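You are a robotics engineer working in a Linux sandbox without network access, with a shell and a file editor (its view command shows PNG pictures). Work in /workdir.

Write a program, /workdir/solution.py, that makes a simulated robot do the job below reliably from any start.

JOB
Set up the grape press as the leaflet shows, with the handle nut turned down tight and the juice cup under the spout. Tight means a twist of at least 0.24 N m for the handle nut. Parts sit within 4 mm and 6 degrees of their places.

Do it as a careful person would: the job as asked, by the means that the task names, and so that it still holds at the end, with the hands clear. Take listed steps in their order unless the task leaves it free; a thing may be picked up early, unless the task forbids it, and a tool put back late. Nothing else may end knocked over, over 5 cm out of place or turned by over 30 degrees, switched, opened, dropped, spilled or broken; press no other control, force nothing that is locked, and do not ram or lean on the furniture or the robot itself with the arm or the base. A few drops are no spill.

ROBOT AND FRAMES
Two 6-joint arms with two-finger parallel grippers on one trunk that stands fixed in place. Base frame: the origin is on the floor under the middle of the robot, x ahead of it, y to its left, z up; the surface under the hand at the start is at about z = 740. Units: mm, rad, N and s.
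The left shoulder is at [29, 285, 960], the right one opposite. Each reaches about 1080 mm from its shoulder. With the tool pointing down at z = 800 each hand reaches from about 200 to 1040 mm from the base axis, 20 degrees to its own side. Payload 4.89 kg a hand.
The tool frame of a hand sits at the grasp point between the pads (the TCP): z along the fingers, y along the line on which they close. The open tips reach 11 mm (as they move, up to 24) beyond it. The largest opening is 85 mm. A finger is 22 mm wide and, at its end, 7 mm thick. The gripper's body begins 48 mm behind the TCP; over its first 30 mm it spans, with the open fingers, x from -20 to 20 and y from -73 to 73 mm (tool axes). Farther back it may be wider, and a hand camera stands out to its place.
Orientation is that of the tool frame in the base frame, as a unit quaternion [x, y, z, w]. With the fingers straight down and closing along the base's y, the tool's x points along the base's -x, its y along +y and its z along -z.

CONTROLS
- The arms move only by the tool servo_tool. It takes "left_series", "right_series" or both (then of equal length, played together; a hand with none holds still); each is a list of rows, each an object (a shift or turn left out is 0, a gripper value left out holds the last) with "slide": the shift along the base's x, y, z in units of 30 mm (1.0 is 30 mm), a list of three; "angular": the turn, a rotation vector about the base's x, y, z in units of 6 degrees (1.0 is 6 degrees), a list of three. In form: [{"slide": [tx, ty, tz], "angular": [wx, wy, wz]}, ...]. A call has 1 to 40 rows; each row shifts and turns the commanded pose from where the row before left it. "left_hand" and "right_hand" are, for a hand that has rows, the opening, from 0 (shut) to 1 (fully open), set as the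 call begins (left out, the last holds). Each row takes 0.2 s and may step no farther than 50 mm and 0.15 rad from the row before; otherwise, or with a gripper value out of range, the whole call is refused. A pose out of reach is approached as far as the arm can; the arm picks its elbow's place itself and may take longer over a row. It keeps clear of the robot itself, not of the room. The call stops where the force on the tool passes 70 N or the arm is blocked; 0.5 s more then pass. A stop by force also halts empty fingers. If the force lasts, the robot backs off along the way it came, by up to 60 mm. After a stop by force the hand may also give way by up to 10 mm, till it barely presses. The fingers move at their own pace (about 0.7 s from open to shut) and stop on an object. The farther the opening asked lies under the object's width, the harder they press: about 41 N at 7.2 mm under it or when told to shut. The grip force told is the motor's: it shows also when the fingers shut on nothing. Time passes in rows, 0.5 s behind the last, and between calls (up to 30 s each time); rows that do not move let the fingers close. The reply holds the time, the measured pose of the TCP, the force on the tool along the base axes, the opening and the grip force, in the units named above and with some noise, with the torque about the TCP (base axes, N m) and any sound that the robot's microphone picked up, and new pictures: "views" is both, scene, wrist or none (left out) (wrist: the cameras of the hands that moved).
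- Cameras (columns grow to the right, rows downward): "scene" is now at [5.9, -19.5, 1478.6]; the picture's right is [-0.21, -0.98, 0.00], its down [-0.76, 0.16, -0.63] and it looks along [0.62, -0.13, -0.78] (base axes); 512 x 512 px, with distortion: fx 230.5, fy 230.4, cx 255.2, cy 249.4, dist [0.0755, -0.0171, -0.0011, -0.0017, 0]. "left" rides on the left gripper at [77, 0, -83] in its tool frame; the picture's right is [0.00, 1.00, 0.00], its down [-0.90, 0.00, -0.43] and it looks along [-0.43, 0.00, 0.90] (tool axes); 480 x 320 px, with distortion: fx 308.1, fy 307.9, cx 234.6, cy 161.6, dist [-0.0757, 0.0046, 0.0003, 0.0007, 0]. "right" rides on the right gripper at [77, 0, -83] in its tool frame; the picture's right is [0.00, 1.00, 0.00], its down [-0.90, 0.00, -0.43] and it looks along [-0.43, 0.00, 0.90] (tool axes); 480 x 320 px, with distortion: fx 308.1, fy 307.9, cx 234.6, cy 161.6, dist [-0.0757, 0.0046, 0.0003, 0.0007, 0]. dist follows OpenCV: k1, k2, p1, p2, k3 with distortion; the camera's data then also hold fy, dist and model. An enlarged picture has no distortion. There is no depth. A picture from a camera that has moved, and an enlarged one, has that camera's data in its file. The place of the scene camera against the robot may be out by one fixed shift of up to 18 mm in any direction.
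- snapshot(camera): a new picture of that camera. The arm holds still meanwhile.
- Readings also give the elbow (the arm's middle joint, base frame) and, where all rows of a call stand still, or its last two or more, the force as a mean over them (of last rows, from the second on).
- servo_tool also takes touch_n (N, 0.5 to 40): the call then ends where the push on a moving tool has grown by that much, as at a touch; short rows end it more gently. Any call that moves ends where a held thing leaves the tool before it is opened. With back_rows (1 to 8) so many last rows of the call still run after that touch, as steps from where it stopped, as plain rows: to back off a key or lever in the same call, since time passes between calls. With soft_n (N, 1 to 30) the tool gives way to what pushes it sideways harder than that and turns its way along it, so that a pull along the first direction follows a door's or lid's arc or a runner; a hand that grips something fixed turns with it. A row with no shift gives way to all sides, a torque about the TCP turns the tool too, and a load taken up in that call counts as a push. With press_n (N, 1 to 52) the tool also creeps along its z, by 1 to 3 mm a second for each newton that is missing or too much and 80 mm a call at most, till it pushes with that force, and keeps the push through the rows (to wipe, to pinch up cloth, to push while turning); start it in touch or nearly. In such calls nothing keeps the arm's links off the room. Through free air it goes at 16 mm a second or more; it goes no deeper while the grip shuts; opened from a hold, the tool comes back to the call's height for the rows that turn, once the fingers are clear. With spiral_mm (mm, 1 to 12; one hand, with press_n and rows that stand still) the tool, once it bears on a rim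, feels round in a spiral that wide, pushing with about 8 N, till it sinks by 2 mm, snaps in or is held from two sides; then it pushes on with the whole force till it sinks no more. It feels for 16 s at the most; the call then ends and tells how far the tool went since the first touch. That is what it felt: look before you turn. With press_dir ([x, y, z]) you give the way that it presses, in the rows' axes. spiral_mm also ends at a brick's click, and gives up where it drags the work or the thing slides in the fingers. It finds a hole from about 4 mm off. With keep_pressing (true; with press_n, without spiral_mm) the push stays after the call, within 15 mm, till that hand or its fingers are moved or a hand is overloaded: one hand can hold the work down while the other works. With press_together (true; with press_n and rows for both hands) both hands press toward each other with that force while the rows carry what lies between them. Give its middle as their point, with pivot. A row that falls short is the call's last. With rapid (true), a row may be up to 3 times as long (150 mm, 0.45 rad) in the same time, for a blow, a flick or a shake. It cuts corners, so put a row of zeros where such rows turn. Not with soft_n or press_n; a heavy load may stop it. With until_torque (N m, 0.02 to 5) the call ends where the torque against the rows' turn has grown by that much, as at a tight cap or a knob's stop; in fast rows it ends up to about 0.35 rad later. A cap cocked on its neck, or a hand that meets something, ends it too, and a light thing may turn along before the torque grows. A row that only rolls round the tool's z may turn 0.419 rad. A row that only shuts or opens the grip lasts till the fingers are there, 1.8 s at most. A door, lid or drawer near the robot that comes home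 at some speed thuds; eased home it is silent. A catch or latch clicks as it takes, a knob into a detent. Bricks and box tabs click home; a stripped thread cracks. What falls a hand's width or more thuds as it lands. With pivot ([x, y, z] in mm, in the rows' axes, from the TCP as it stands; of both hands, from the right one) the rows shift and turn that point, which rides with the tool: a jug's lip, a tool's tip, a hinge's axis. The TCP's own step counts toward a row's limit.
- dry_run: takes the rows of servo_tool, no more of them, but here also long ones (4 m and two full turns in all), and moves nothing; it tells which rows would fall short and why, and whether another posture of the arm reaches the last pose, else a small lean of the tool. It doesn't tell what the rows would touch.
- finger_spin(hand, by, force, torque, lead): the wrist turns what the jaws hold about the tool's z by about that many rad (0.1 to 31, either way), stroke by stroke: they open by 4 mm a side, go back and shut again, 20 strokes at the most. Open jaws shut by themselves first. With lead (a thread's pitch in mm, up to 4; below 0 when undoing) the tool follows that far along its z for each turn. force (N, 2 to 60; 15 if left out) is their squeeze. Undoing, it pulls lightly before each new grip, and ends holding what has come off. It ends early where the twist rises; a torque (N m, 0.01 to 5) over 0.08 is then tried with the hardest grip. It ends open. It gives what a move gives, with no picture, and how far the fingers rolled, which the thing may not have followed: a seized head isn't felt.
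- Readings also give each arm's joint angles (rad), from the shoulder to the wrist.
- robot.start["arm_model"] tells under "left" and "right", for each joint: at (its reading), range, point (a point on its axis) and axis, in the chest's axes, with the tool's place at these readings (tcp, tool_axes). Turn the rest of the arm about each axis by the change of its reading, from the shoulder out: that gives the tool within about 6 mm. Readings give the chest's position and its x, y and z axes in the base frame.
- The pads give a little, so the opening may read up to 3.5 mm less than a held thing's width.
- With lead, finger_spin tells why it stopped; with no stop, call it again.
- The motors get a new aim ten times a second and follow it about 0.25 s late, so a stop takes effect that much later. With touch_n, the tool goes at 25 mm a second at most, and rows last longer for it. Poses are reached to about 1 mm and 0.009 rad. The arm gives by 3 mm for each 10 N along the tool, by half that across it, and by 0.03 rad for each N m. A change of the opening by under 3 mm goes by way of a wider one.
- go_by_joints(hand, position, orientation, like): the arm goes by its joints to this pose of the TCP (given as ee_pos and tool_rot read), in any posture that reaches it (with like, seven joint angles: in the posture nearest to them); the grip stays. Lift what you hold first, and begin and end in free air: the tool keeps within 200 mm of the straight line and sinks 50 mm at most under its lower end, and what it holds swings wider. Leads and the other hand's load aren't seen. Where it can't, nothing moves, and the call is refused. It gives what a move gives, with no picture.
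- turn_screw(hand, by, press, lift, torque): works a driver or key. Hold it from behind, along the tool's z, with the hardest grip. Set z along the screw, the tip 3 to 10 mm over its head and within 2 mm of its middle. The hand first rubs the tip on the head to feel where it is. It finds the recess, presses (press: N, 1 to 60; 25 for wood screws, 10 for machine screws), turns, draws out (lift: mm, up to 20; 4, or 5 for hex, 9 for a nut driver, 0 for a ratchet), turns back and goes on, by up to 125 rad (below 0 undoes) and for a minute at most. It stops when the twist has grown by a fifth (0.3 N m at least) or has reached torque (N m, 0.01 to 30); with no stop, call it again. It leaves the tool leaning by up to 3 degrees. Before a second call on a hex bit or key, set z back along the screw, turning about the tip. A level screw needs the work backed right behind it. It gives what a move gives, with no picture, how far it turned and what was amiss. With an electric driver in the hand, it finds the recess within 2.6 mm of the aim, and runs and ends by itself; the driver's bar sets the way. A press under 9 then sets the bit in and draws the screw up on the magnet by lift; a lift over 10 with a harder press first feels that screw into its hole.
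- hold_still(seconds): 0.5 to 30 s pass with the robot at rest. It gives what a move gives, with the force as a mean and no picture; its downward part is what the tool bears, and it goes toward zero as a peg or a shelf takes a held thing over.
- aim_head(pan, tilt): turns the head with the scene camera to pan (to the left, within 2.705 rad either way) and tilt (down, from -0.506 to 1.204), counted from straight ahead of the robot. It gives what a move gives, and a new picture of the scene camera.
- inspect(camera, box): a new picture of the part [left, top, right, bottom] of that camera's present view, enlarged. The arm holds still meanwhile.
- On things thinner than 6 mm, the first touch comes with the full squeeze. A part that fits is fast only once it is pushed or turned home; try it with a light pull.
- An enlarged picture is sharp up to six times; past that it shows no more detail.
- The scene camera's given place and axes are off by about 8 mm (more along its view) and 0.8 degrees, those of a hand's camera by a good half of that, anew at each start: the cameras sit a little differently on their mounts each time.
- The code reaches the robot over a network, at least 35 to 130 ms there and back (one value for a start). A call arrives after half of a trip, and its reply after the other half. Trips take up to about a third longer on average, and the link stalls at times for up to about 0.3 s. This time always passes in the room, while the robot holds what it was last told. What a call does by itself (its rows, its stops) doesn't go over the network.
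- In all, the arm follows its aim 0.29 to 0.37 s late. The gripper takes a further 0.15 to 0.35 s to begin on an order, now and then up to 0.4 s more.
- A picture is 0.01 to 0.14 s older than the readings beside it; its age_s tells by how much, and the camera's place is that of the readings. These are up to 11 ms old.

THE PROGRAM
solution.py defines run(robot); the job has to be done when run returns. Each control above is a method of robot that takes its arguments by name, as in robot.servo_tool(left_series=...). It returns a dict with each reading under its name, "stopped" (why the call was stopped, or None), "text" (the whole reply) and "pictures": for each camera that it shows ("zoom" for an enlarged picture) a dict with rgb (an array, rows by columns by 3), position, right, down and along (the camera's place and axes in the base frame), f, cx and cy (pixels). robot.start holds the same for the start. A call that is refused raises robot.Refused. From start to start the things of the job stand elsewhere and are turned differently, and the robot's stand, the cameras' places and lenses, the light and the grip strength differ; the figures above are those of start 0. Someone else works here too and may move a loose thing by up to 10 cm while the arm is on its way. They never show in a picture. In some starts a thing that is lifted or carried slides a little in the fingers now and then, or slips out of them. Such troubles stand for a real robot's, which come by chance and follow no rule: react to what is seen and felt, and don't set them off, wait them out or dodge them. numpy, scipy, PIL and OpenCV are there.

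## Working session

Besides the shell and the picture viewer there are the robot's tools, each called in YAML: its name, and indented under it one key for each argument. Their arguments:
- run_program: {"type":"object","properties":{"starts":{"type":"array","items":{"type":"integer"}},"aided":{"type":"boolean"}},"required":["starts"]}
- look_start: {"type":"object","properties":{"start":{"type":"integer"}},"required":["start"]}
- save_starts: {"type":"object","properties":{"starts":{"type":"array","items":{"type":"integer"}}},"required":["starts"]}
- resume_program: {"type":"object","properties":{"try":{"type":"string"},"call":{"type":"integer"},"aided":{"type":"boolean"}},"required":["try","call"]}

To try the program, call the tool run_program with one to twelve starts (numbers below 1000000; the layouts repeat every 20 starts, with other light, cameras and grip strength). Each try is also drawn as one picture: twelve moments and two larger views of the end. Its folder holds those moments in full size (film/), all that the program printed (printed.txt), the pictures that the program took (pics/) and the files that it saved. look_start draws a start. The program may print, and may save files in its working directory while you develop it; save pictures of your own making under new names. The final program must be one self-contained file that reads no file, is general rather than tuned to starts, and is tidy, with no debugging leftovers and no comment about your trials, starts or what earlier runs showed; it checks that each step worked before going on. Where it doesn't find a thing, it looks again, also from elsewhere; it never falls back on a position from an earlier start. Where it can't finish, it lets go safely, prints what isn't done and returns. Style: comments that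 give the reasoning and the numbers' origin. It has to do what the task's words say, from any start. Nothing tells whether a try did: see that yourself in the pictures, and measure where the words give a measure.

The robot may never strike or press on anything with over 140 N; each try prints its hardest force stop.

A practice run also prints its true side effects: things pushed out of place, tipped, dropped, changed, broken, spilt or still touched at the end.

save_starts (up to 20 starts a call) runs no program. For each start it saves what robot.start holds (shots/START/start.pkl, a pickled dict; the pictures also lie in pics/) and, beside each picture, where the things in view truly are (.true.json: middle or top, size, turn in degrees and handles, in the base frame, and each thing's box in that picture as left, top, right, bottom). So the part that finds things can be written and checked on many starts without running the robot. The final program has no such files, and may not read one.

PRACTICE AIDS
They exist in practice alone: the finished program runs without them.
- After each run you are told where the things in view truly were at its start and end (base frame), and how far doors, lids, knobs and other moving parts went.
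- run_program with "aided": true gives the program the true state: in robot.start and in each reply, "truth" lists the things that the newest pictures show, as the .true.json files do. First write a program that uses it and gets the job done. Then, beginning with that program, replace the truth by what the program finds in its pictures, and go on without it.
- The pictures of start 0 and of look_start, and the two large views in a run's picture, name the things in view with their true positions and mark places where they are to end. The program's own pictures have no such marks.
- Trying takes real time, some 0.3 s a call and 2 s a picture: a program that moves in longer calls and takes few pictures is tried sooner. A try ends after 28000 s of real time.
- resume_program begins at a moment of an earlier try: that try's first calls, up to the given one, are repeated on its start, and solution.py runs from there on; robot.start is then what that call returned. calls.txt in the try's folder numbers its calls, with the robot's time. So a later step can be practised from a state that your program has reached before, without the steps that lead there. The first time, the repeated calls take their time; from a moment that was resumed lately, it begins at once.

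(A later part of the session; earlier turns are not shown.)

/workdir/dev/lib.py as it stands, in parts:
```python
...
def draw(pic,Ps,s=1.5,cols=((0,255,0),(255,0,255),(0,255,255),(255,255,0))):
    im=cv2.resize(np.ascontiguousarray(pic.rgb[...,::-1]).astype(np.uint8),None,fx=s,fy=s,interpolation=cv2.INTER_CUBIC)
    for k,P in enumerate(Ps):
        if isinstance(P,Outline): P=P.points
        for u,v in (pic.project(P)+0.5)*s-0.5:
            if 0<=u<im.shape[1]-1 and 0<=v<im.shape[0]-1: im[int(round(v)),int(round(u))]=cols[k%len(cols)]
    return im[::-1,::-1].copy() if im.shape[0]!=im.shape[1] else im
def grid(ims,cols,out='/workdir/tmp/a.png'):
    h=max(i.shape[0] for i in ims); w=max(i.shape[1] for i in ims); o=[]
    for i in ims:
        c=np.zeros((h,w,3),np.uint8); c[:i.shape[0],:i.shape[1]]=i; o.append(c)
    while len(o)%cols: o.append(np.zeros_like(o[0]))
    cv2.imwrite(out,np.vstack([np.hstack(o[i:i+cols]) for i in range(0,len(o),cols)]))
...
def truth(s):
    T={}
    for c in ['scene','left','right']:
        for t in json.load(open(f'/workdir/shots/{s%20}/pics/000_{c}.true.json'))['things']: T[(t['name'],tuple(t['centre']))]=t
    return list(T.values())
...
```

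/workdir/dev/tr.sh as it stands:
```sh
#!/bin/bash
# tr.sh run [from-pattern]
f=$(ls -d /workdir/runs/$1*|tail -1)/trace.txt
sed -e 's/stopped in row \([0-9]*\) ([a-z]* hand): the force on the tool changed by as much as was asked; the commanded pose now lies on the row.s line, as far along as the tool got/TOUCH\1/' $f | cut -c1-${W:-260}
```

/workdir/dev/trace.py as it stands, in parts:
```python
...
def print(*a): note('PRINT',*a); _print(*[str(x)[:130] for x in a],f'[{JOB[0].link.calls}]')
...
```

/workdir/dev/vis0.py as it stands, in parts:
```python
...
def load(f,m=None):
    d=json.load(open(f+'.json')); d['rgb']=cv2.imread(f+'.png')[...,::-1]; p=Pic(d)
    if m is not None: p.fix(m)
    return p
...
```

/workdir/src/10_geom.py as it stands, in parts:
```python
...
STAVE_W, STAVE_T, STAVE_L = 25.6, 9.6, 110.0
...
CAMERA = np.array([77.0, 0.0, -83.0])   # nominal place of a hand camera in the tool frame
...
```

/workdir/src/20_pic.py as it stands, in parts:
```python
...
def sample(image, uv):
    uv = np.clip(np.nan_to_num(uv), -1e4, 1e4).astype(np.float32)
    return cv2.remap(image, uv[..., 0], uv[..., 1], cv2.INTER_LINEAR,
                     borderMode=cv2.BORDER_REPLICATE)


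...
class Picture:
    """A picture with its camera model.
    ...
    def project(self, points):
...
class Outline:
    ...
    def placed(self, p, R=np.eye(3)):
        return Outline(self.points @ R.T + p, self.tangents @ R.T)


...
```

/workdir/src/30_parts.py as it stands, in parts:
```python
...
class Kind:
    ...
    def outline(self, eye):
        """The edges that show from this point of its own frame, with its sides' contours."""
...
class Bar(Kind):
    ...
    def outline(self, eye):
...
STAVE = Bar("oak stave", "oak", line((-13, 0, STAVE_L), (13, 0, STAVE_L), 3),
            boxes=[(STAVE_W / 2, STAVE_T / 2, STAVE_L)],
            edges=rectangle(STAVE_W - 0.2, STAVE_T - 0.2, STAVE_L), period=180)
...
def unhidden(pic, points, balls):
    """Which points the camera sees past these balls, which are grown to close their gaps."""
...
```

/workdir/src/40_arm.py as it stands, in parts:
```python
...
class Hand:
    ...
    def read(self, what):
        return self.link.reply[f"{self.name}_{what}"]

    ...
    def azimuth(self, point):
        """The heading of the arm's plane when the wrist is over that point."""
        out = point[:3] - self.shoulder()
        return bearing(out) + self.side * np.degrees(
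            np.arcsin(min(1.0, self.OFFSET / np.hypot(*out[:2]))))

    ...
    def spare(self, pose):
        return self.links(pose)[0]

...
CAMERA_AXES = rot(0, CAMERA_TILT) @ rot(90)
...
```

```bash
cd /workdir && echo S5; W=220 dev/tr.sh 021_start5 | sed -n '/hold . strainer/,$p' | head -30; echo S13;  W=220 dev/tr.sh 021_start13 | grep -vE 'oak stave|TOUCH' | sed -n '/basket hoop shift/,$p' | head -50; ls runs/021_start5 runs/021_start5/film
```

```text
S5
[54 t130] hold l strainer disc shift [ 0.24 -0.21 -0.04] turn [ 0.05  0.42 -0.  ] q 0.80  truth [-0.07  0.46 -0.52]
[60 t147] lowered strainer disc -0.21 calls 6 [0.7 0.1 3.8] 20.00
[64 t154] grasp pressing plate shift [0.01 0.   0.  ] yaw 0 q 0.91 truth [ 0.49 -0.14 -0.16]
[74 t173] SOUND ['heard: thud']
[74 t173] STOP stopped in row 19 (left hand): the held thing left the tool; the commanded pose is now the measured one {} [ -8.6 -19.9 257.8] [0.3 0.2 1.2] 0.00
[74 t173] PRINT pressing plate: the fingers have closed on less than they held
[130 t278] PRINT pressing plate: not found: pressing plate
[185 t379] PRINT pressing plate: not found: pressing plate
[240 t480] PRINT pressing plate: not found: pressing plate
[295 t581] PRINT pressing plate: not found: pressing plate
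[350 t684] PRINT pressing plate: not found: pressing plate
[405 t787] PRINT pressing plate: not found: pressing plate
[460 t889] PRINT pressing plate: not found: pressing plate
[461 t892] PRINT Stopped: 8 tries with the pressing plate failed. Not done: pressing plate, staves, hoop, spacers, washer, handle nut, cup.
[462 t894] cpu 103.66 foot [829.6 -40.4 740.8] spout 180.09
S13
[311 t614] grasp basket hoop shift [0.35 0.07 0.  ] yaw 0 q 0.62 truth [-1.4  0.  -1. ]
[317 t626] STOP stopped in row 7 (right hand): the held thing left the tool; the commanded pose is now the measured one {} [  38.3 -201.8  167.5] [ 1.9 -1.2 -1.2] 0.00
[317 t626] PRINT basket hoop: the fingers have closed on less than they held
[321 t632] find 1.50 basket hoop 0.93@868,-192
[323 t635] grasp basket hoop shift [0.13 0.03 0.  ] yaw 0 q 0.55 truth [-1.  0. -1.]
[334 t654] hold r basket hoop shift [1.6 2.  7.8] turn [ 6.2 -0.3  0. ] q 0.79 ADOPT truth [-1.4 -1.  -0.8]
[342 t668] lowered basket hoop 0.06 calls 8 [ 2.  -1.1  6.8] 32.60
[343 t668] hold r basket hoop shift [ 0.13  0.17 -0.17] turn [ 0.4 -0.  -4.5] q 0.79  truth [-1.4 -1.1  0.1]
[347 t677] grasp oak spacer shift [0.02 0.01 0.  ] yaw 0 q 0.68 truth [-1.2  0.2 -0.5]
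[354 t691] hold r oak spacer shift [ 1.3 -0.1 -0.2] turn [ 0.08 -0.05  0.  ] q 0.99  truth [-1.8 -0.2 -0.6]
[359 t703] lowered oak spacer -0.25 calls 5 [ 0.2 -0.7  6.5] 32.80
[364 t716] grasp oak spacer shift [-0.01  0.    0.  ] yaw 0 q 0.71 truth [0.81 0.17 0.1 ]
[369 t726] STOP stopped in row 7 (left hand): the held thing left the tool; the commanded pose is now the measured one {} [ 25.7 343.2 176.7] [ 0.7  1.1 -1.4] 0.10
[369 t726] PRINT oak spacer: the fingers have closed on less than they held
[373 t732] find 1.50 oak spacer 0.90@849,334 0.31@722,598 0.23@724,652
[375 t735] grasp oak spacer shift [ 0.02 -0.    0.  ] yaw 0 q 0.71 truth [-0.11  0.12  0.1 ]
[382 t749] hold l oak spacer shift [ 1.4 -0.1 -0.2] turn [-0.07 -0.62 -0.  ] q 0.97  truth [-1.1  0.7  0.5]
[385 t757] lowered oak spacer -0.14 calls 3 [0.  0.1 7. ] 32.60
[387 t761] PRINT thrust washer: no hand has room to take it there
[388 t763] PRINT thrust washer: no hand has room to take it there
[389 t765] PRINT thrust washer: no hand has room to take it there
[390 t768] PRINT thrust washer: no hand has room to take it there
[391 t770] PRINT thrust washer: no hand has room to take it there
[392 t772] PRINT thrust washer: no hand has room to take it there
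[393 t774] PRINT thrust washer: no hand has room to take it there
[394 t776] PRINT thrust washer: no hand has room to take it there
[395 t778] PRINT Stopped: 8 tries with the thrust washer failed. Not done: washer, handle nut, cup.
[396 t782] cpu 60.23 foot [830.3   9.8 740.2] spout 179.98
runs/021_start5:
calls.txt
film
film.png
log.pkl
pics
printed.txt
solution.py
trace.txt

runs/021_start5/film:
00_0s.png
01_19s.png
02_67s.png
03_108s.png
04_163s.png
05_208s.png
06_291s.png
07_361s.png
08_497s.png
09_619s.png
10_808s.png
11_894s.png
```

View /workdir/runs/021_start5/film.png

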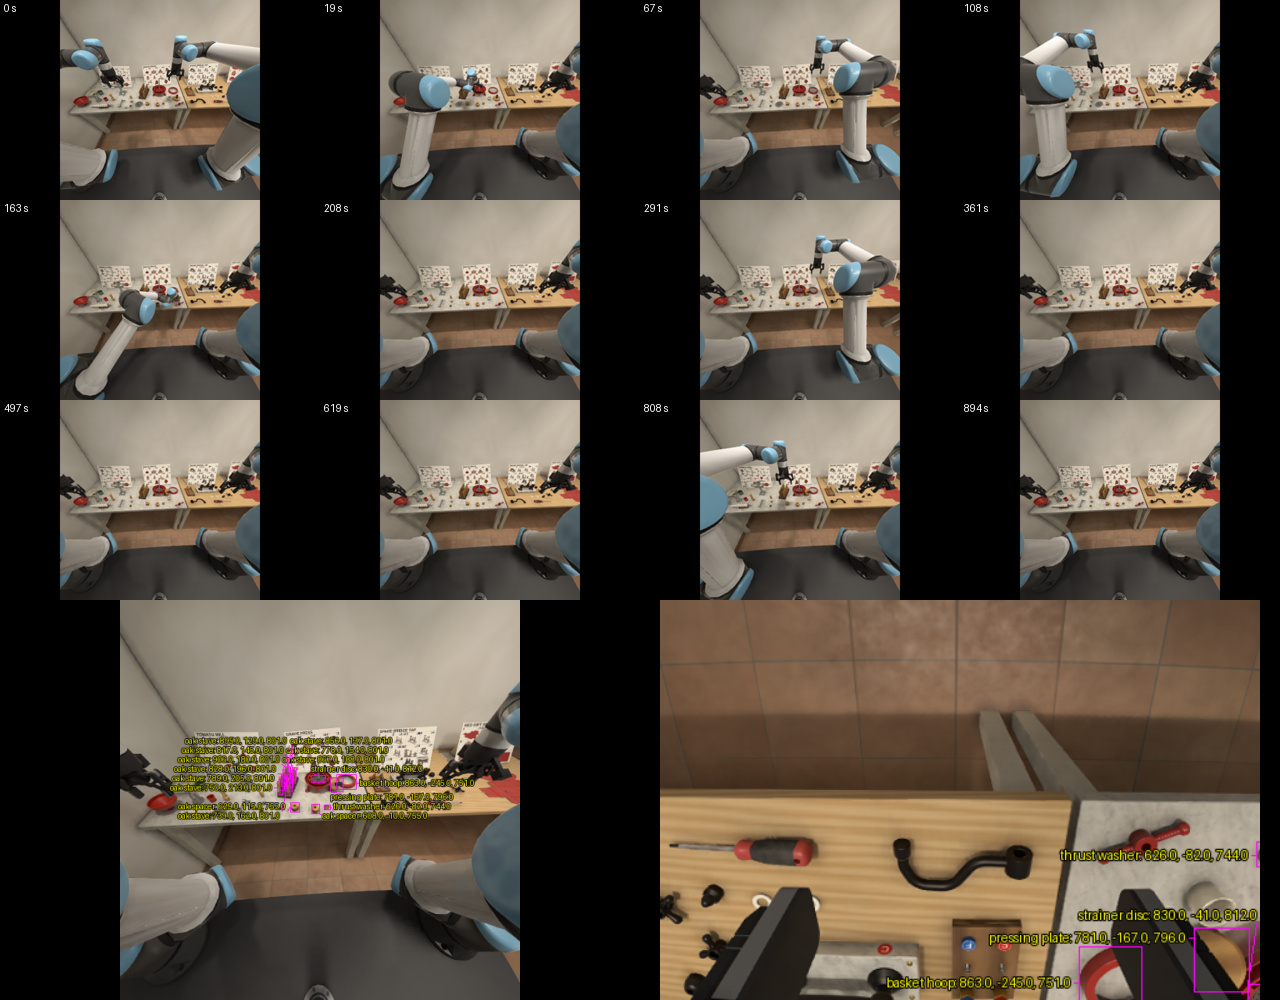

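```bash
cd /workdir && cat > tmp/r1.py <<'EOF'
exec(open('/workdir/dev/lib.py').read())
class H(Hand):
    def __init__(s,n): s.name=n; s.side=1 if n=='left' else -1
for s in range(20):
    T=truth(s); st=[t for t in T if 'press' in t['name'] and 'plate' not in t['name']]
    print(s,[ (t['name'],t['centre']) for t in st][:1],end=' ')
print()
for xy in ((830,10),(830,-40),(780,-90),(830,60),(880,10)):
    for n in ('left','right'):
        h=H(n); print(xy,n,[round(h.spare(np.r_[xy,z,h.azimuth(np.r_[xy,0]),0,0]),1) for z in (983,1000,1014,1020,1030)])
EOF
python tmp/r1.py; grep -h 'cpu' runs/02*/trace.txt | cut -c1-100; W=200 dev/tr.sh 021_start10 | sed -n '/\[13[0-9] /,$p' | grep -v grasp | cut -c1-170 | head -70
```

```text
0 [] 1 [] 2 [] 3 [] 4 [] 5 [] 6 [] 7 [] 8 [] 9 [] 10 [] 11 [] 12 [] 13 [] 14 [] 15 [] 16 [] 17 [] 18 [] 19 [] 
(830, 10) left [np.float64(9.2), np.float64(3.5), np.float64(-1.5), np.float64(-3.6), np.float64(-7.4)]
(830, 10) right [np.float64(0.1), np.float64(-5.6), np.float64(-10.5), np.float64(-12.7), np.float64(-16.3)]
(830, -40) left [np.float64(-14.3), np.float64(-19.8), np.float64(-24.7), np.float64(-26.8), np.float64(-30.4)]
(830, -40) right [np.float64(22.3), np.float64(16.5), np.float64(11.4), np.float64(9.2), np.float64(5.4)]
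(780, -90) left [np.float64(-0.3), np.float64(-6.0), np.float64(-10.9), np.float64(-13.0), np.float64(-16.7)]
(780, -90) right [np.float64(85.5), np.float64(79.2), np.float64(73.7), np.float64(71.3), np.float64(67.2)]
(830, 60) left [np.float64(30.5), np.float64(24.7), np.float64(19.6), np.float64(17.3), np.float64(13.5)]
(830, 60) right [np.float64(-24.3), np.float64(-29.8), np.float64(-34.5), np.float64(-36.6), np.float64(-40.2)]
(880, 10) left [np.float64(-33.3), np.float64(-38.7), np.float64(-43.5), np.float64(-45.5), np.float64(-49.1)]
(880, 10) right [np.float64(-42.0), np.float64(-47.4), np.float64(-52.1), np.float64(-54.2), np.float64(-57.7)]
[572 t1164] cpu 54.42 foot [730.4 -90.1 740.5] spout 180.03
[524 t1108] cpu 59.78 foot [829.9 -90.2 740.8] spout 180.18
[471 t1101] cpu 52.54 foot [680.7 -40.1 740.5] spout 179.91
[510 t1131] cpu 62.15 foot [779.7 -89.5 740.5] spout 179.96
[452 t874] cpu 64.47 foot [780.3 -89.6 740.6] spout 180.09
[396 t782] cpu 60.23 foot [830.3   9.8 740.2] spout 179.98
[471 t1039] cpu 59.93 foot [ 680.6 -190.   740.6] spout 180.00
[462 t894] cpu 103.66 foot [829.6 -40.4 740.8] spout 180.09
[514 t1126] cpu 74.62 foot [ 780.  -140.5  740.6] spout 179.97
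```

```bash
cd /workdir && W=200 dev/tr.sh 021_start10 | awk -F'[[ ]' '$2>=112' | sed -e "s/{'touch_n': \([0-9]*\)}/t\1/" -e 's/oak stave //' | cut -c1-150 | head -150
```

```text
[112 t272] lowered -0.30 calls 8 [-0.8 -0.6  6.6] 26.90
[116 t281] grasp shift [0.01 0.02 0.  ] yaw 0.12 q 0.84 truth [-0.27 -0.7  -0.75]
[124 t297] hold r shift [ 6.6 -1.9 -7.8] turn [-0.8 -3.9  0. ] q 0.85 ADOPT truth [-2.1 -3.7  7.2]
[152 t339] TOUCH t10 [-57.   14.7  71.2] [0.3 1.  0.5] 10.30
[153 t340] PRINT oak stave: it bears on something 11 mm over its seat
[157 t346] hold r shift [-7.8  1.3  8.6] turn [0.6 4.9 0.1] q 0.85 ADOPT truth [ 0.41 -0.06 -0.75]
[161 t358] lowered -0.03 calls 4 [-0.8 -1.4  8.2] 27.30
[166 t370] grasp shift [0.04 0.01 0.  ] yaw 0.09 q 0.72 truth [-1.4  0.3 -0.5]
[177 t390] hold l shift [-2.  -0.5  0.7] turn [-0.02  0.8   0.05] q 0.98 ADOPT truth [ 0.03  0.06 -0.94]
[182 t402] lowered 0.61 calls 5 [-0.5 -1.2  9.3] 27.20
[187 t416] grasp shift [0.01 0.15 0.  ] yaw 0.94 q 0.73 truth [-0.57 -0.91 -0.75]
[196 t434] hold r shift [-0.93 -0.11 -0.22] turn [ 0.04  0.47 -0.04] q 0.94  truth [ 0.17 -0.73 -0.62]
[200 t445] lowered -0.26 calls 4 [-0.3 -0.4  6. ] 27.00
[204 t453] grasp shift [ 0.03 -0.01  0.  ] yaw 0.04 q 0.86 truth [-0.81 -0.99 -0.75]
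[211 t467] hold r shift [ 1.8 -0.4 -4.3] turn [-0.13 -0.89  0.4 ] q 1.00 ADOPT truth [-1.8 -1.3  3.9]
[218 t481] TOUCH t10 [-34.1  47.6  75.5] [-1.   1.7  0.7] 10.10
[221 t486] TOUCH t10 [-33.3  48.   75. ] [-0.1  0.5  1.5] 10.10
[226 t493] TOUCH t10 [-32.2  50.4  74.7] [ 0.3  0.9 -0.2] 10.10
[229 t497] TOUCH t10 [-35.7  47.5  74.6] [1.5 0.9 0.7] 10.10
[233 t503] TOUCH t10 [-34.7  49.1  74.6] [0.3 0.2 0.7] 10.10
[237 t508] TOUCH t10 [-32.8  47.1  74.2] [1.1 0.5 0.7] 10.10
[240 t513] TOUCH t10 [-30.6  50.4  73.6] [0.8 0.  0.6] 10.10
[248 t524] TOUCH t10 [-37.9  45.5  74.5] [0.8 1.1 0.8] 10.10
[249 t525] PRINT oak stave: it bears on something 15 mm over its seat
[253 t531] hold r shift [-2.6  0.3 -2.2] turn [0.28 0.9  0.83] q 0.98 ADOPT truth [-2.1 -2.1  6.9]
[293 t588] PRINT oak stave: it bears on something 7 mm over its seat
[297 t595] hold r shift [-1.3 -0.3 -0.7] turn [-0.22  0.53  0.44] q 0.98  truth [-1.6 -2.   7.2]
[347 t664] PRINT oak stave: it bears on something 7 mm over its seat
[351 t674] TOUCH t8 [ -2.  189.1  15. ] [ 0.5 -0.3  1. ] 10.10
[356 t687] find 1.50 0.74@856,99 0.70@856,151 0.68@815,151 0.67@879,-152 0.65@831,99 0.60@838,-177 0.60@785,-71 0.58@748,-103 0.51@831,144 0.50@774,-1
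[357 t687] find 0.50 0.58@879,-151
[359 t690] grasp shift [0.02 0.01 0.  ] yaw 0.33 q 0.70 truth [-0.96 -0.06 -0.51]
[370 t709] hold l shift [-0.68  0.21 -0.08] turn [ 0.28 -0.31  0.04] q 1.00  truth [-0.43  0.72 -0.6 ]
[377 t723] lowered 0.03 calls 7 [0.2 0.9 8.8] 26.40
[381 t731] grasp shift [ 0.05 -0.07  0.  ] yaw -1.30 q 0.62 truth [7.7 0.2 0.5]
[389 t747] hold l shift [ -0.3   2.5 -10.4] turn [ 0.92  0.07 -0.03] q 0.33  truth [ 0.3 -8.  10.4]
[391 t754] TOUCH t8 [ 34.9 188.6   5.7] [1.  0.4 1.2] 10.10
[393 t758] PRINT oak stave: it sits askew in the fingers
[396 t763] find 1.50 0.77@855,99 0.76@763,-75 0.75@814,98 0.73@775,98 0.72@872,-153 0.67@750,99 0.64@856,156 0.61@767,-118 0.60@736,-110 0.59@838,99 0
[398 t766] grasp shift [0.21 0.11 0.  ] yaw -0.06 q 0.23 truth [-1.3  1.9 -0.5]
[398 t766] PRINT oak stave: it is not where it was seen
[401 t771] find 1.50 0.77@775,98 0.75@814,98 0.66@831,152 0.66@863,-114 0.64@854,-92 0.63@758,-79 0.62@854,99 0.61@856,157 0.57@824,114 0.52@769,-53 0
[403 t774] grasp shift [0.01 0.02 0.  ] yaw 0.05 q 0.80 truth [-1.5  1.1 -0.5]
[411 t790] hold l shift [-0.84 -0.09 -0.13] turn [0.1  0.27 0.02] q 0.93  truth [-0.03 -0.46  0.02]
[416 t803] lowered -0.08 calls 5 [-1.2  0.1  9.2] 27.30
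[420 t812] grasp shift [ 0.02 -0.01  0.  ] yaw 0.04 q 0.56 truth [-1.1  0.5 -0.5]
[431 t830] hold l shift [-0.44 -0.36 -0.08] turn [-0.04 -0.46  0.03] q 0.95  truth [-0.23  0.03 -0.03]
[436 t842] lowered -0.38 calls 5 [-0.4  0.2  6.9] 26.70
[441 t856] grasp shift [-0.13  0.02  0.  ] yaw -0.37 q 0.00 truth [-43.3  42.6  53.2]
[441 t856] PRINT oak stave: it is not where it was seen
[444 t862] find 1.50 0.68@752,-20 0.68@724,-104 0.67@813,99 0.63@794,-9 0.63@856,-99 0.60@721,-58 0.60@794,-148 0.51@832,-139 0.50@857,-53 0.50@773,-1
[445 t862] find 0.50 0.60@751,-18
[445 t862] PRINT oak stave: no hand has room to take it there
[446 t865] PRINT oak stave: no hand has room to take it there
[447 t867] PRINT oak stave: no hand has room to take it there
[448 t869] PRINT oak stave: no hand has room to take it there
[449 t870] PRINT oak stave: no hand has room to take it there
[450 t871] PRINT oak stave: no hand has room to take it there
[451 t873] PRINT oak stave: no hand has room to take it there
[452 t874] PRINT Stopped: 8 tries with the failed. Not done: staves, hoop, spacers, washer, handle nut, cup.
[452 t874] PRINT The hand could not be taken away: the right arm has no clear way to [ 420. -520. 1100.].
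[452 t874] cpu 64.47 foot [780.3 -89.6 740.6] spout 180.09
```

```bash
cd /workdir && cat > tmp/v1.py <<'EOF'
exec(open('/workdir/dev/lib.py').read())
import re
ims=[]
for d,pat in (('021_start10',r'\[(124|157|211|253|297|177|196|370) '),('021_start7',r'\[(2[0-6]\d) ')):
  for t,k in pickle.load(open(f'/workdir/runs/{d}/log.pkl','rb')):
    if '] hold' in t and re.search(pat,t):
        p=Picture(k['pic']); o=STAVE.outline(k['R'].T@(p.p-k['place'])).placed(k['place'],k['R']).points; o=o[unhidden(p,o,k['balls'])]
        im=draw(p,[o],3.0); u=int(3*(480-p.project(k['place'])[0])); im=im[100:940,u-65:u+65].copy(); cv2.putText(im,t[:5],(2,12),0,0.5,(255,0,255)); ims.append(im); print(t[:150])
grid(ims,len(ims))
EOF
python tmp/v1.py | tail -4
```

```text
[297 t595] hold r oak stave shift [-1.3 -0.3 -0.7] turn [-0.22  0.53  0.44] q 0.98  truth [-1.6 -2.   7.2]
[370 t709] hold l oak stave shift [-0.68  0.21 -0.08] turn [ 0.28 -0.31  0.04] q 1.00  truth [-0.43  0.72 -0.6 ]
[209 t477] hold r oak stave shift [ 3.9  0.2 -4.9] turn [-0.1 -3.4 -0. ] q 0.98 ADOPT truth [-1.1  0.4  4.8]
[259 t545] hold r oak stave shift [-7.2  1.1  8.1] turn [0.7 4.3 0.1] q 0.93 ADOPT truth [ 0.6  0.6 -1. ]
```

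View /workdir/tmp/a.png

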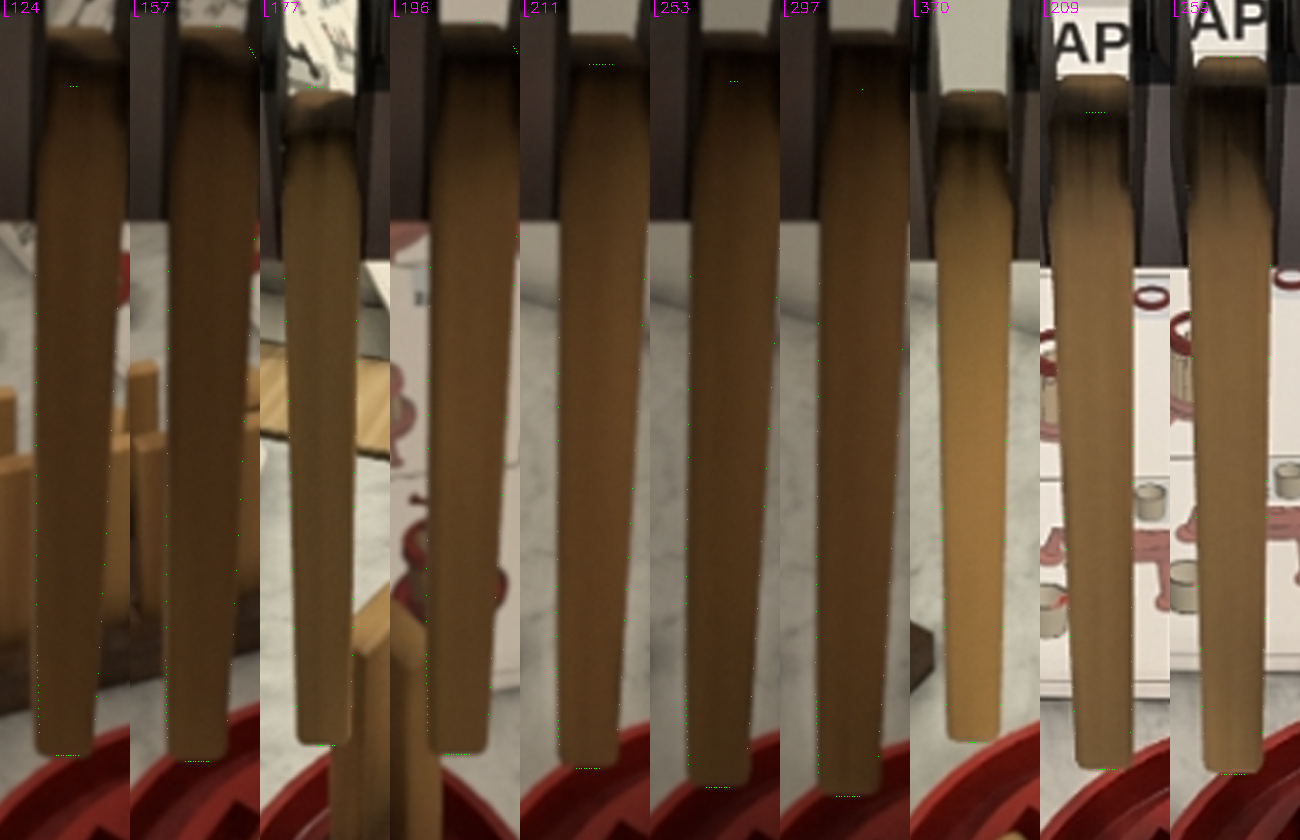

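```bash
cd /workdir && cat > tmp/h5.py <<'EOF'
exec(open('/workdir/dev/lib.py').read())
import re,time
def locate_held_stave(pic, place, R, dbg=None):
    heights = np.arange(-30, STAVE_L + 20, 0.25)
    uv = pic.project(np.array([[(STAVE_W / 2, y, z) for z in heights] for y in (-1.5, 0, 1.5)]) @ R.T + place)
    tone, yellow = sample(pic.tone, uv).mean(0), sample(pic.hue, uv).mean(0)[:, 1] - pic.cast[1]
    middle = len(heights) // 2
    top = middle + np.argmax(yellow[middle:] < 0.4 * yellow[middle])
    slope = np.linalg.norm(np.gradient(tone, uv[1, :, 1], axis=0), axis=1)
    bottom = middle - np.argmax(slope[middle::-1] > THR)
    top, bottom = (i - 8 + np.argmax(slope[max(i - 8,0):i + 9]) for i in (top, bottom))
    pads = place + (STAVE_L - 10) * R[:, 2]
    def pose(x):
        turn = Rotation.from_rotvec(x[1] * R[:, 1], degrees=True).as_matrix()
        return pads + turn @ (place - pads) - x[0] * R[:, 2], turn @ R
    ends = np.array([[STAVE_W / 2 - 0.7, 0, 0.7], [1.8 - STAVE_W / 2, 0, STAVE_L - 0.1]])
    def miss(x):
        p, turned = pose(x)
        return pic.project(ends @ turned.T + p)[:, 1] - uv[1, [bottom, top], 1]
    x = least_squares(miss, np.zeros(2)).x
    if dbg is not None: dbg.update(x=x,yellow=yellow[middle],ymin=yellow[middle:top-8].min(),inner=slope[bottom+12:middle].max(),edge=slope[bottom],tedge=slope[top])
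    return *pose(x), float(-3<x[0]<16 and abs(x[1])<12)
THR=7
for d in sorted(glob.glob('/workdir/runs/02*')):
    casts={}
    for t,k in pickle.load(open(d+'/log.pkl','rb')):
        if 'pic' in k and '] grasp' in t: casts.setdefault(tuple(np.round(k['pic']['dist'],4)),None)
        if '] hold' in t and 'stave' in t:
            p=Picture(k['pic']); g={}
            tp=p.p-p.R@CAMERA_AXES.T@CAMERA
            pl,R2,q=locate_held_stave(p,k['place0'],k['R0'],g); R=k['R0']
            m=re.search(r'truth \[(.*)\]',t)
            e=np.array(m.group(1).split(),float)+k['place']+k['R'][:,2]*55-pl-R2[:,2]*55
            print(d[-7:],t[:5],np.round(g['x'],1),'err',np.round(R.T@e,1),f"y {g['yellow']:.2f} {g['ymin']:.2f} in {g['inner']:.1f} e {g['edge']:.0f} {g['tedge']:.0f}")
EOF
python tmp/h5.py
```

```text
_start0 [103  [-24.4 -83. ] err [-45.1   1.4 -64.5] y 0.44 0.28 in 2.2 e 0 25
_start0 [121  [-24.2 -82.9] err [-45.5  -0.1 -64.6] y 0.45 0.24 in 1.3 e 0 58
_start0 [144  [-24.3 -83.1] err [-44.8   0.9 -64.3] y 0.43 0.24 in 2.2 e 0 25
_start0 [160  [-20.  -86.1] err [-45.3   0.2 -64.9] y 0.44 0.18 in 0.8 e 0 10
_start0 [181  [ 0.8 13.2] err [ 9.9  0.5 -1.1] y 0.42 0.22 in 0.8 e 48 30Traceback (most recent call last):
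  File "/workdir/tmp/h5.py", line 31, in <module>
    pl,R2,q=locate_held_stave(p,k['place0'],k['R0'],g); R=k['R0']
            ~~~~~~~~~~~~~~~~~^^^^^^^^^^^^^^^^^^^^^^^^^
  File "/workdir/tmp/h5.py", line 21, in locate_held_stave
    if dbg is not None: dbg.update(x=x,yellow=yellow[middle],ymin=yellow[middle:top-8].min(),inner=slope[bottom+12:middle].max(),edge=slope[bottom],tedge=slope[top])
                                                                                                   ~~~~~~~~~~~~~~~~~~~~~~~~~~~^^
    return umr_maximum(a, axis, None, out, keepdims, initial, where)
ValueError: zero-size array to reduction operation maximum which has no identity
```

```bash
cd /workdir && sed -i 's/\[\[(STAVE_W \/ 2, y, z)/[[(-STAVE_W \/ 2, y, z)/; s/ends = np.array.*/ends = np.array([[0.7 - STAVE_W \/ 2, 0, 0.7], [STAVE_W \/ 2 - 1.8, 0, STAVE_L - 0.1]])/; s/inner=slope\[bottom+12:middle\].max()/inner=slope[min(bottom+14,middle-1):middle].max()/' tmp/h5.py && python tmp/h5.py | cut -c3-
```

```text
tart0 [103  [-0.3  0.2] err [-0.3  1.4 -0.9] y 0.44 0.28 in 1.0 e 46 25
tart0 [121  [-0.2 -0. ] err [-0.8 -0.1 -1.1] y 0.46 0.24 in 0.8 e 28 53
tart0 [144  [-0.  -0.4] err [-0.5  0.9 -0.5] y 0.43 0.24 in 0.8 e 36 26
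tart0 [160  [ 1.9 -0.8] err [-1.   0.2 -1. ] y 0.44 0.19 in 0.7 e 32 38
tart0 [181  [ 2.1 -1.5] err [-1.6  0.5  1.4] y 0.41 0.24 in 0.9 e 52 27
tart0 [203  [-3.3  2.7] err [-1.6  0.1  2. ] y 0.44 0.22 in 1.5 e 44 30
tart0 [213  [-4.   4.1] err [-1.6 -0.3  1.3] y 0.41 0.20 in 1.2 e 25 32
tart0 [241  [ 0.5 -0.1] err [-0.8  0.4 -0.2] y 0.44 0.21 in 1.1 e 11 35
tart0 [252  [-6.9  5.6] err [-0.1 -0.1 -0.2] y 0.44 0.21 in 2.6 e 26 22
tart0 [273  [ 0.2 -0.1] err [0.3 0.1 0.3] y 0.43 0.25 in 1.0 e 37 37
tart0 [291  [-0.1 -0.1] err [ 1.2  0.8 -0.8] y 0.42 0.21 in 0.8 e 12 42
tart0 [309  [ 0.  -0.4] err [ 0.2  0.8 -0.5] y 0.42 0.26 in 0.7 e 23 43
tart0 [328  [ 3.6 -1. ] err [0.2 0.6 0. ] y 0.44 0.27 in 0.9 e 22 35
tart2 [87 t [ 0.1 -0. ] err [ 0.1  1.  -0.5] y 0.43 0.20 in 0.7 e 29 37
tart2 [103  [-0.  -0.7] err [ 0.7  0.3 -0.9] y 0.42 0.27 in 0.9 e 36 31
tart2 [126  [-1.5  0.6] err [ 1.5  0.4 -2.2] y 0.46 0.26 in 0.9 e 66 27
tart2 [140  [-5.8  6.3] err [ 0.2  0.5 -0.2] y 0.45 0.32 in 1.0 e 27 24
tart2 [164  [ 1.6 -0.7] err [-0.7  1.   1.2] y 0.41 0.27 in 0.8 e 31 17
tart2 [181  [ 4.1 -2.5] err [-1.4  0.6  3.6] y 0.44 0.26 in 0.8 e 47 16
tart2 [196  [ 3.5 -0.9] err [ 0.8  0.8 -0.9] y 0.43 0.19 in 0.6 e 17 48
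tart2 [214  [ 0.2 -0.3] err [ 0.1  0.1 -0.5] y 0.49 0.31 in 0.7 e 45 37
tart2 [226  [-6.1  6. ] err [ 0.1  1.  -1.4] y 0.47 0.30 in 0.8 e 33 26
tart2 [254  [0.2 0.3] err [ 0.   0.4 -0.7] y 0.45 0.29 in 0.9 e 59 44
tart2 [271  [ 0.1 -0.3] err [ 0.9  0.2 -0.9] y 0.44 0.21 in 0.7 e 30 30
tart2 [291  [ 0.2 -0.2] err [ 1.1  0.5 -1. ] y 0.46 0.26 in 0.9 e 17 39
tart4 [85 t [0.1 1.2] err [-0.4  0.4 -1. ] y 0.45 0.31 in 2.5 e 13 28
tart4 [103  [ 0.4 -0.3] err [-0.9  0.  -0.2] y 0.45 0.25 in 0.9 e 23 56
tart4 [117  [ 0.5 -0.3] err [-0.7  0.2 -0.1] y 0.45 0.28 in 0.6 e 35 18
tart4 [131  [ 0.7 -0.5] err [-0.7 -0.1 -0. ] y 0.48 0.22 in 0.9 e 35 35
tart4 [145  [ 2.2 -0.7] err [-1.3  0.9  1.2] y 0.44 0.20 in 0.7 e 24 20
tart4 [165  [ 0.1 -0.1] err [-0.3 -0.6 -0.6] y 0.44 0.19 in 0.8 e 45 34
tart4 [188  [ 0.1 -0. ] err [-1.2 -0.4 -0.5] y 0.45 0.24 in 0.7 e 39 43
tart4 [210  [ 0.1 -0.2] err [-0.5 -1.  -0. ] y 0.44 0.24 in 0.7 e 32 42
tart4 [224  [-6.7  5.2] err [-0.3 -0.7 -0.8] y 0.45 0.24 in 0.6 e 17 45
tart4 [264  [-0.  -0.4] err [-0.8 -0.2 -0.4] y 0.46 0.23 in 0.9 e 42 54
tart4 [280  [-0.1 -0.4] err [-0.4  0.4 -0.4] y 0.48 0.29 in 0.8 e 35 33
tart1 [103  [-0.2  0.8] err [ 0.5 -0.8 -1. ] y 0.42 0.21 in 0.6 e 14 49
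tart1 [123  [2.1 0.9] err [-0.1 -1.1 -1.1] y 0.43 0.28 in 0.9 e 18 32
tart1 [139  [1.6 1. ] err [ 0.2 -1.3  0.6] y 0.42 0.23 in 1.3 e 9 18
tart1 [158  [0.4 1. ] err [0.7 0.8 0.3] y 0.42 0.20 in 0.8 e 9 43
tart1 [178  [-0.6  1.8] err [ 1.3 -0.2 -1.5] y 0.42 0.17 in 3.4 e 13 55
tart1 [202  [0.  0.9] err [-0.8 -0.3 -1.1] y 0.45 0.18 in 0.7 e 23 43
tart1 [220  [0.1 0.6] err [-0.5  1.5 -1. ] y 0.45 0.20 in 0.7 e 34 31
tart1 [246  [0.5 1.5] err [ 0.6  0.  -0.7] y 0.41 0.24 in 1.2 e 15 46
tart1 [264  [-0.   0.8] err [-0.1 -0.1 -0.2] y 0.42 0.25 in 1.0 e 10 32
tart1 [282  [0.  1.5] err [ 1.2 -0.5 -0.3] y 0.42 0.23 in 3.8 e 13 40
art10 [89 t [-0.4  0.4] err [-0.6 -1.4 -0.9] y 0.44 0.24 in 0.6 e 16 41
art10 [104  [0.3 0.1] err [-0.8 -0.5 -0.5] y 0.45 0.25 in 0.8 e 29 35
art10 [124  [-0.   0.1] err [-1.2 -0.3 -0.7] y 0.45 0.23 in 0.7 e 13 29
art10 [157  [-8.1  4.3] err [ 0.3  0.4 -0.6] y 0.44 0.24 in 1.1 e 29 33
art10 [177  [-0.2  1. ] err [-0.5 -0.5 -0.4] y 0.41 0.19 in 0.8 e 54 23
art10 [196  [0.5 0.4] err [ 0.  -0.9 -0.3] y 0.43 0.17 in 0.9 e 43 53
art10 [211  [0.3 0.6] err [-0.8 -0.2 -0.1] y 0.46 0.19 in 0.6 e 25 38
art10 [253  [-4.6  4.9] err [-0.8 -0.4  0. ] y 0.46 0.20 in 0.9 e 28 40
art10 [297  [-7.2  4.7] err [ 0.4 -0.7 -0.9] y 0.46 0.22 in 0.8 e 28 39
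art10 [370  [-0.   0.6] err [-0.5  0.8 -0.7] y 0.44 0.23 in 1.0 e 27 49
art10 [389  [ -5.  -29.8] err [-14.9  -0.6 -10.9] y 0.42 0.38 in 0.2 e 1 66
art10 [411  [0.4 0.5] err [ 0.2 -0.4  0.3] y 0.43 0.17 in 0.9 e 36 25
art10 [431  [0.2 0.3] err [-0.9 -0.3  0.1] y 0.44 0.22 in 0.9 e 36 31
art13 [94 t [2.4 0.3] err [-0.1  1.5 -0.9] y 0.42 0.29 in 0.8 e 31 41
art13 [110  [-0.1  1.8] err [-0.3  1.2 -1. ] y 0.43 0.19 in 2.4 e 8 55
art13 [130  [1.6 0.6] err [-0.3  1.1 -0.1] y 0.42 0.25 in 1.6 e 20 20
art13 [154  [0.1 0.4] err [-0.9  0.7  0.2] y 0.44 0.21 in 0.8 e 28 30
art13 [175  [1.9 0.1] err [0.9 0.5 0.4] y 0.44 0.21 in 0.8 e 38 40
art13 [190  [ 5.5 -1. ] err [-1.2 -0.   1.7] y 0.44 0.22 in 1.0 e 44 18
art13 [246  [-0.4  1.5] err [ 0.5  1.2 -0.1] y 0.42 0.24 in 1.2 e 9 37
art13 [264  [-0.2  0.8] err [-0.4  0.7 -0.4] y 0.42 0.21 in 0.7 e 46 60
art13 [281  [0.5 0.4] err [0.2 0.2 0.8] y 0.43 0.21 in 0.6 e 7 56
art13 [300  [ 3.9 -0.3] err [-0.4  0.9  0.7] y 0.40 0.25 in 0.9 e 39 49
tart3 [86 t [0.  0.7] err [ 0.2 -1.2 -0.7] y 0.47 0.25 in 0.7 e 21 41
tart3 [102  [0.1 0.6] err [ 0.2 -1.1 -1.3] y 0.46 0.22 in 0.8 e 35 32
tart3 [121  [2.7 1.9] err [ 0.5  0.5 -0.8] y 0.45 0.22 in 5.3 e 8 35
tart3 [151  [0.4 0.8] err [-0.7  0.3 -0.2] y 0.46 0.26 in 0.7 e 8 20
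tart3 [177  [ 3.8 -0.9] err [-0.5 -0.4 -0.6] y 0.44 0.24 in 0.8 e 29 33
tart3 [198  [2.2 2.1] err [0.1 0.5 0.8] y 0.46 0.22 in 6.9 e 13 12
tart3 [213  [-0.5  0.8] err [-0.9 -0.9 -0.6] y 0.44 0.27 in 0.9 e 30 53
tart3 [230  [-0.1  0.8] err [-1.1  0.2 -0.5] y 0.46 0.24 in 0.8 e 22 38
tart3 [246  [  3.5 -31.9] err [-25.3  -0.7  -3.9] y 0.44 0.21 in 0.5 e 1 75
tart3 [263  [0.1 1.5] err [-2.  -1.1 -0.9] y 0.44 0.20 in 1.1 e 29 51
tart7 [87 t [-0.1  0.9] err [ 0.4  0.7 -0.4] y 0.41 0.16 in 0.7 e 27 66
tart7 [104  [0.6 0.7] err [ 1.4  0.6 -0.8] y 0.38 0.23 in 0.8 e 34 43
tart7 [124  [ 2.9 -1.2] err [-1.3  1.1  1.7] y 0.40 0.16 in 1.0 e 12 14
tart7 [139  [0.6 0.5] err [-0.2  0.4  0.4] y 0.46 0.26 in 1.1 e 48 28
tart7 [158  [ 2.5 -0.6] err [-0.6  0.1  1.4] y 0.36 0.22 in 0.8 e 45 19
tart7 [172  [ 2.5 -0.4] err [-0.4  1.   1.3] y 0.39 0.16 in 0.9 e 33 14
tart7 [190  [0.2 0.4] err [-0.7 -0.5 -0.8] y 0.46 0.32 in 1.0 e 34 61
tart7 [209  [-0.2  0.5] err [-0.1  0.6 -0.5] y 0.38 0.20 in 1.0 e 23 62
tart7 [259  [-7.7  3.9] err [ 0.6  1.  -0.9] y 0.37 0.20 in 1.0 e 50 56
tart7 [274  [-0.3  0.2] err [ 0.6  0.1 -0.6] y 0.39 0.25 in 1.8 e 22 53
tart7 [293  [0.2 0.4] err [ 0.3  0.1 -0.6] y 0.39 0.23 in 0.9 e 27 48
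```

```bash
cd /workdir && cat > tmp/v2.py <<'EOF'
exec(open('/workdir/tmp/h5.py').read().split('THR=7')[0]); THR=7
ims=[]
for d,pat in (('020_start2',r'\[(181|164) '),('020_start0',r'\[(181|203) '),('021_start7',r'\[(124|158) '),('021_start3',r'\[(246|198|121) '),('021_start1',r'\[(178|282) ')):
  for t,k in pickle.load(open(f'/workdir/runs/{d}/log.pkl','rb')):
    if '] hold' in t and re.search(pat,t):
        p=Picture(k['pic']); pl,R,q=locate_held_stave(p,k['place0'],k['R0'])
        o=np.array([[0.7-12.8,y,0.7] for y in (-6,-5,5,6)]+[[11,y,109.9] for y in (-6,-5,5,6)])@R.T+pl
        im=draw(p,[o],3.0); u=int(3*(480-p.project(k['place'])[0])); im=im[100:940,u-60:u+60].copy(); cv2.putText(im,d[-2:]+t[:5],(2,12),0,0.5,(255,0,255)); ims.append(np.vstack([im[:220],im[-220:]]))
grid(ims,len(ims))
EOF
python tmp/v2.py
```

```text
(no output)
```

View /workdir/tmp/a.png

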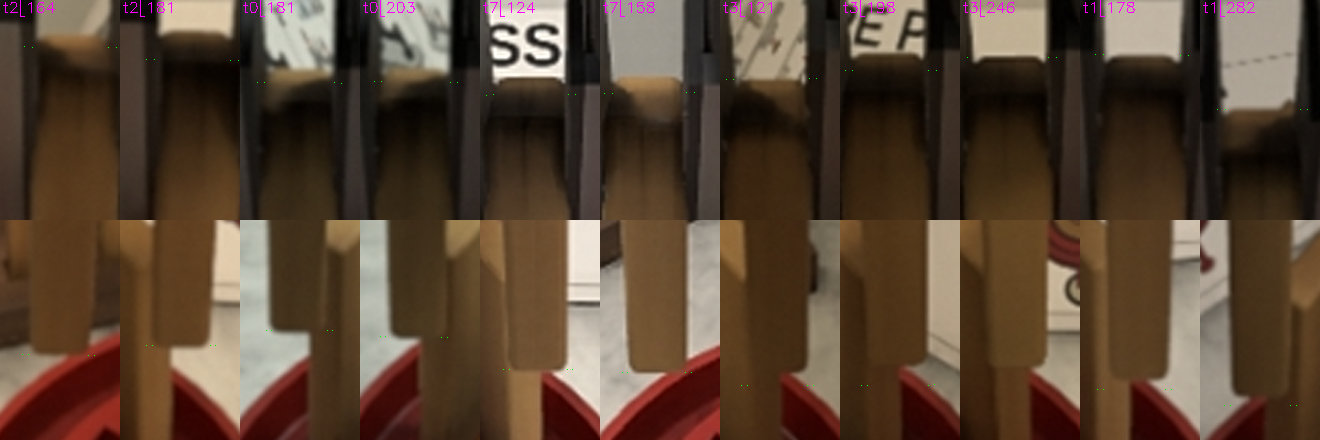

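```bash
cd /workdir && cat > tmp/h6.py <<'EOF'
exec(open('/workdir/dev/lib.py').read())
import re,time
def locate_held_stave(pic, place, R):
    heights = np.arange(-30, STAVE_L + 20, 0.25)
    lines = np.array([[(-STAVE_W / 2, y, z) for z in heights] for y in (-2.5, 0, 2.5)])
    uv, middle = pic.project(lines @ R.T + place), len(heights) // 2
    rows, tone = uv[1, :, 1], sample(pic.tone, uv)
    blue = tone[:, middle:, 2].max(0)
    top = middle + np.argmax(blue > BL*blue.max()+(1-BL)*blue[0])
    slope = np.linalg.norm(np.gradient(tone, rows, axis=1), axis=2).max(0)
    bottom = middle - np.argmax(slope[middle::-1] > THR)
    bottom -= np.argmax(slope[bottom::-1][:10])
    pads = place + (STAVE_L - 10) * R[:, 2]
    def pose(x):
        turn = Rotation.from_rotvec(x[1] * R[:, 1], degrees=True).as_matrix()
        return pads + turn @ (place - pads) - x[0] * R[:, 2], turn @ R
    ends = np.array([[0.7 - STAVE_W / 2, 0, 0.7], [STAVE_W / 2 - 1.8, 0, STAVE_L - 0.1]])
    def miss(x):
        p, turned = pose(x)
        return pic.project(ends @ turned.T + p)[:, 1] - rows[[bottom, top]]
    x = least_squares(miss, np.zeros(2)).x
    return *pose(x), x
S=[]
for d in sorted(glob.glob('/workdir/runs/02*')):
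    for t,k in pickle.load(open(d+'/log.pkl','rb')):
        if '] hold' in t and 'stave' in t and '[389' not in t:
            m=re.search(r'truth \[(.*)\]',t)
            S.append((d[-7:]+t[:5],Picture(k['pic']),k,np.array(m.group(1).split(),float)+k['place']+k['R'][:,2]*55))
for BL,THR in ((0.5,8),(0.7,8),(0.6,6),(0.6,10),(0.6,8)):
    E=[]
    for n,p,k,c in S:
        pl,R,x=locate_held_stave(p,k['place0'],k['R0']); E.append([*(k['R0'].T@(c-pl-55*R[:,2])),*x])
    E=np.array(E); print(BL,THR,np.median(E,0),E[:,:3].std(0),(np.abs(E[:,[0,2]]-np.median(E,0)[[0,2]])>1.5).sum(0))
for s,e in zip(S,E):
    if np.abs(e[[0,2]]-[-0.2,-0.7]).max()>1.3: print(s[0],e)
EOF
python tmp/h6.py
```

```text
0.5 8 [-0.28  0.19 -0.46  0.28  0.35] [0.65 0.69 0.55] [2 0]
0.7 8 [-0.15  0.19 -0.82 -0.13  0.51] [0.65 0.69 0.52] [2 0]
0.6 6 [-0.32  0.19 -0.55  0.03  0.41] [0.65 0.69 0.5 ] [3 0]
0.6 10 [-0.21  0.19 -0.55  0.03  0.41] [0.65 0.69 0.5 ] [2 0]
0.6 8 [-0.21  0.19 -0.55  0.03  0.41] [0.65 0.69 0.5 ] [2 0]
_start2[271  [ 1.32  0.19 -1.94 -0.95  0.27]
_start2[291  [ 1.23  0.46 -1.34 -0.14 -0.01]
_start3[263  [-1.99 -1.06 -0.87  0.1   1.48]
```

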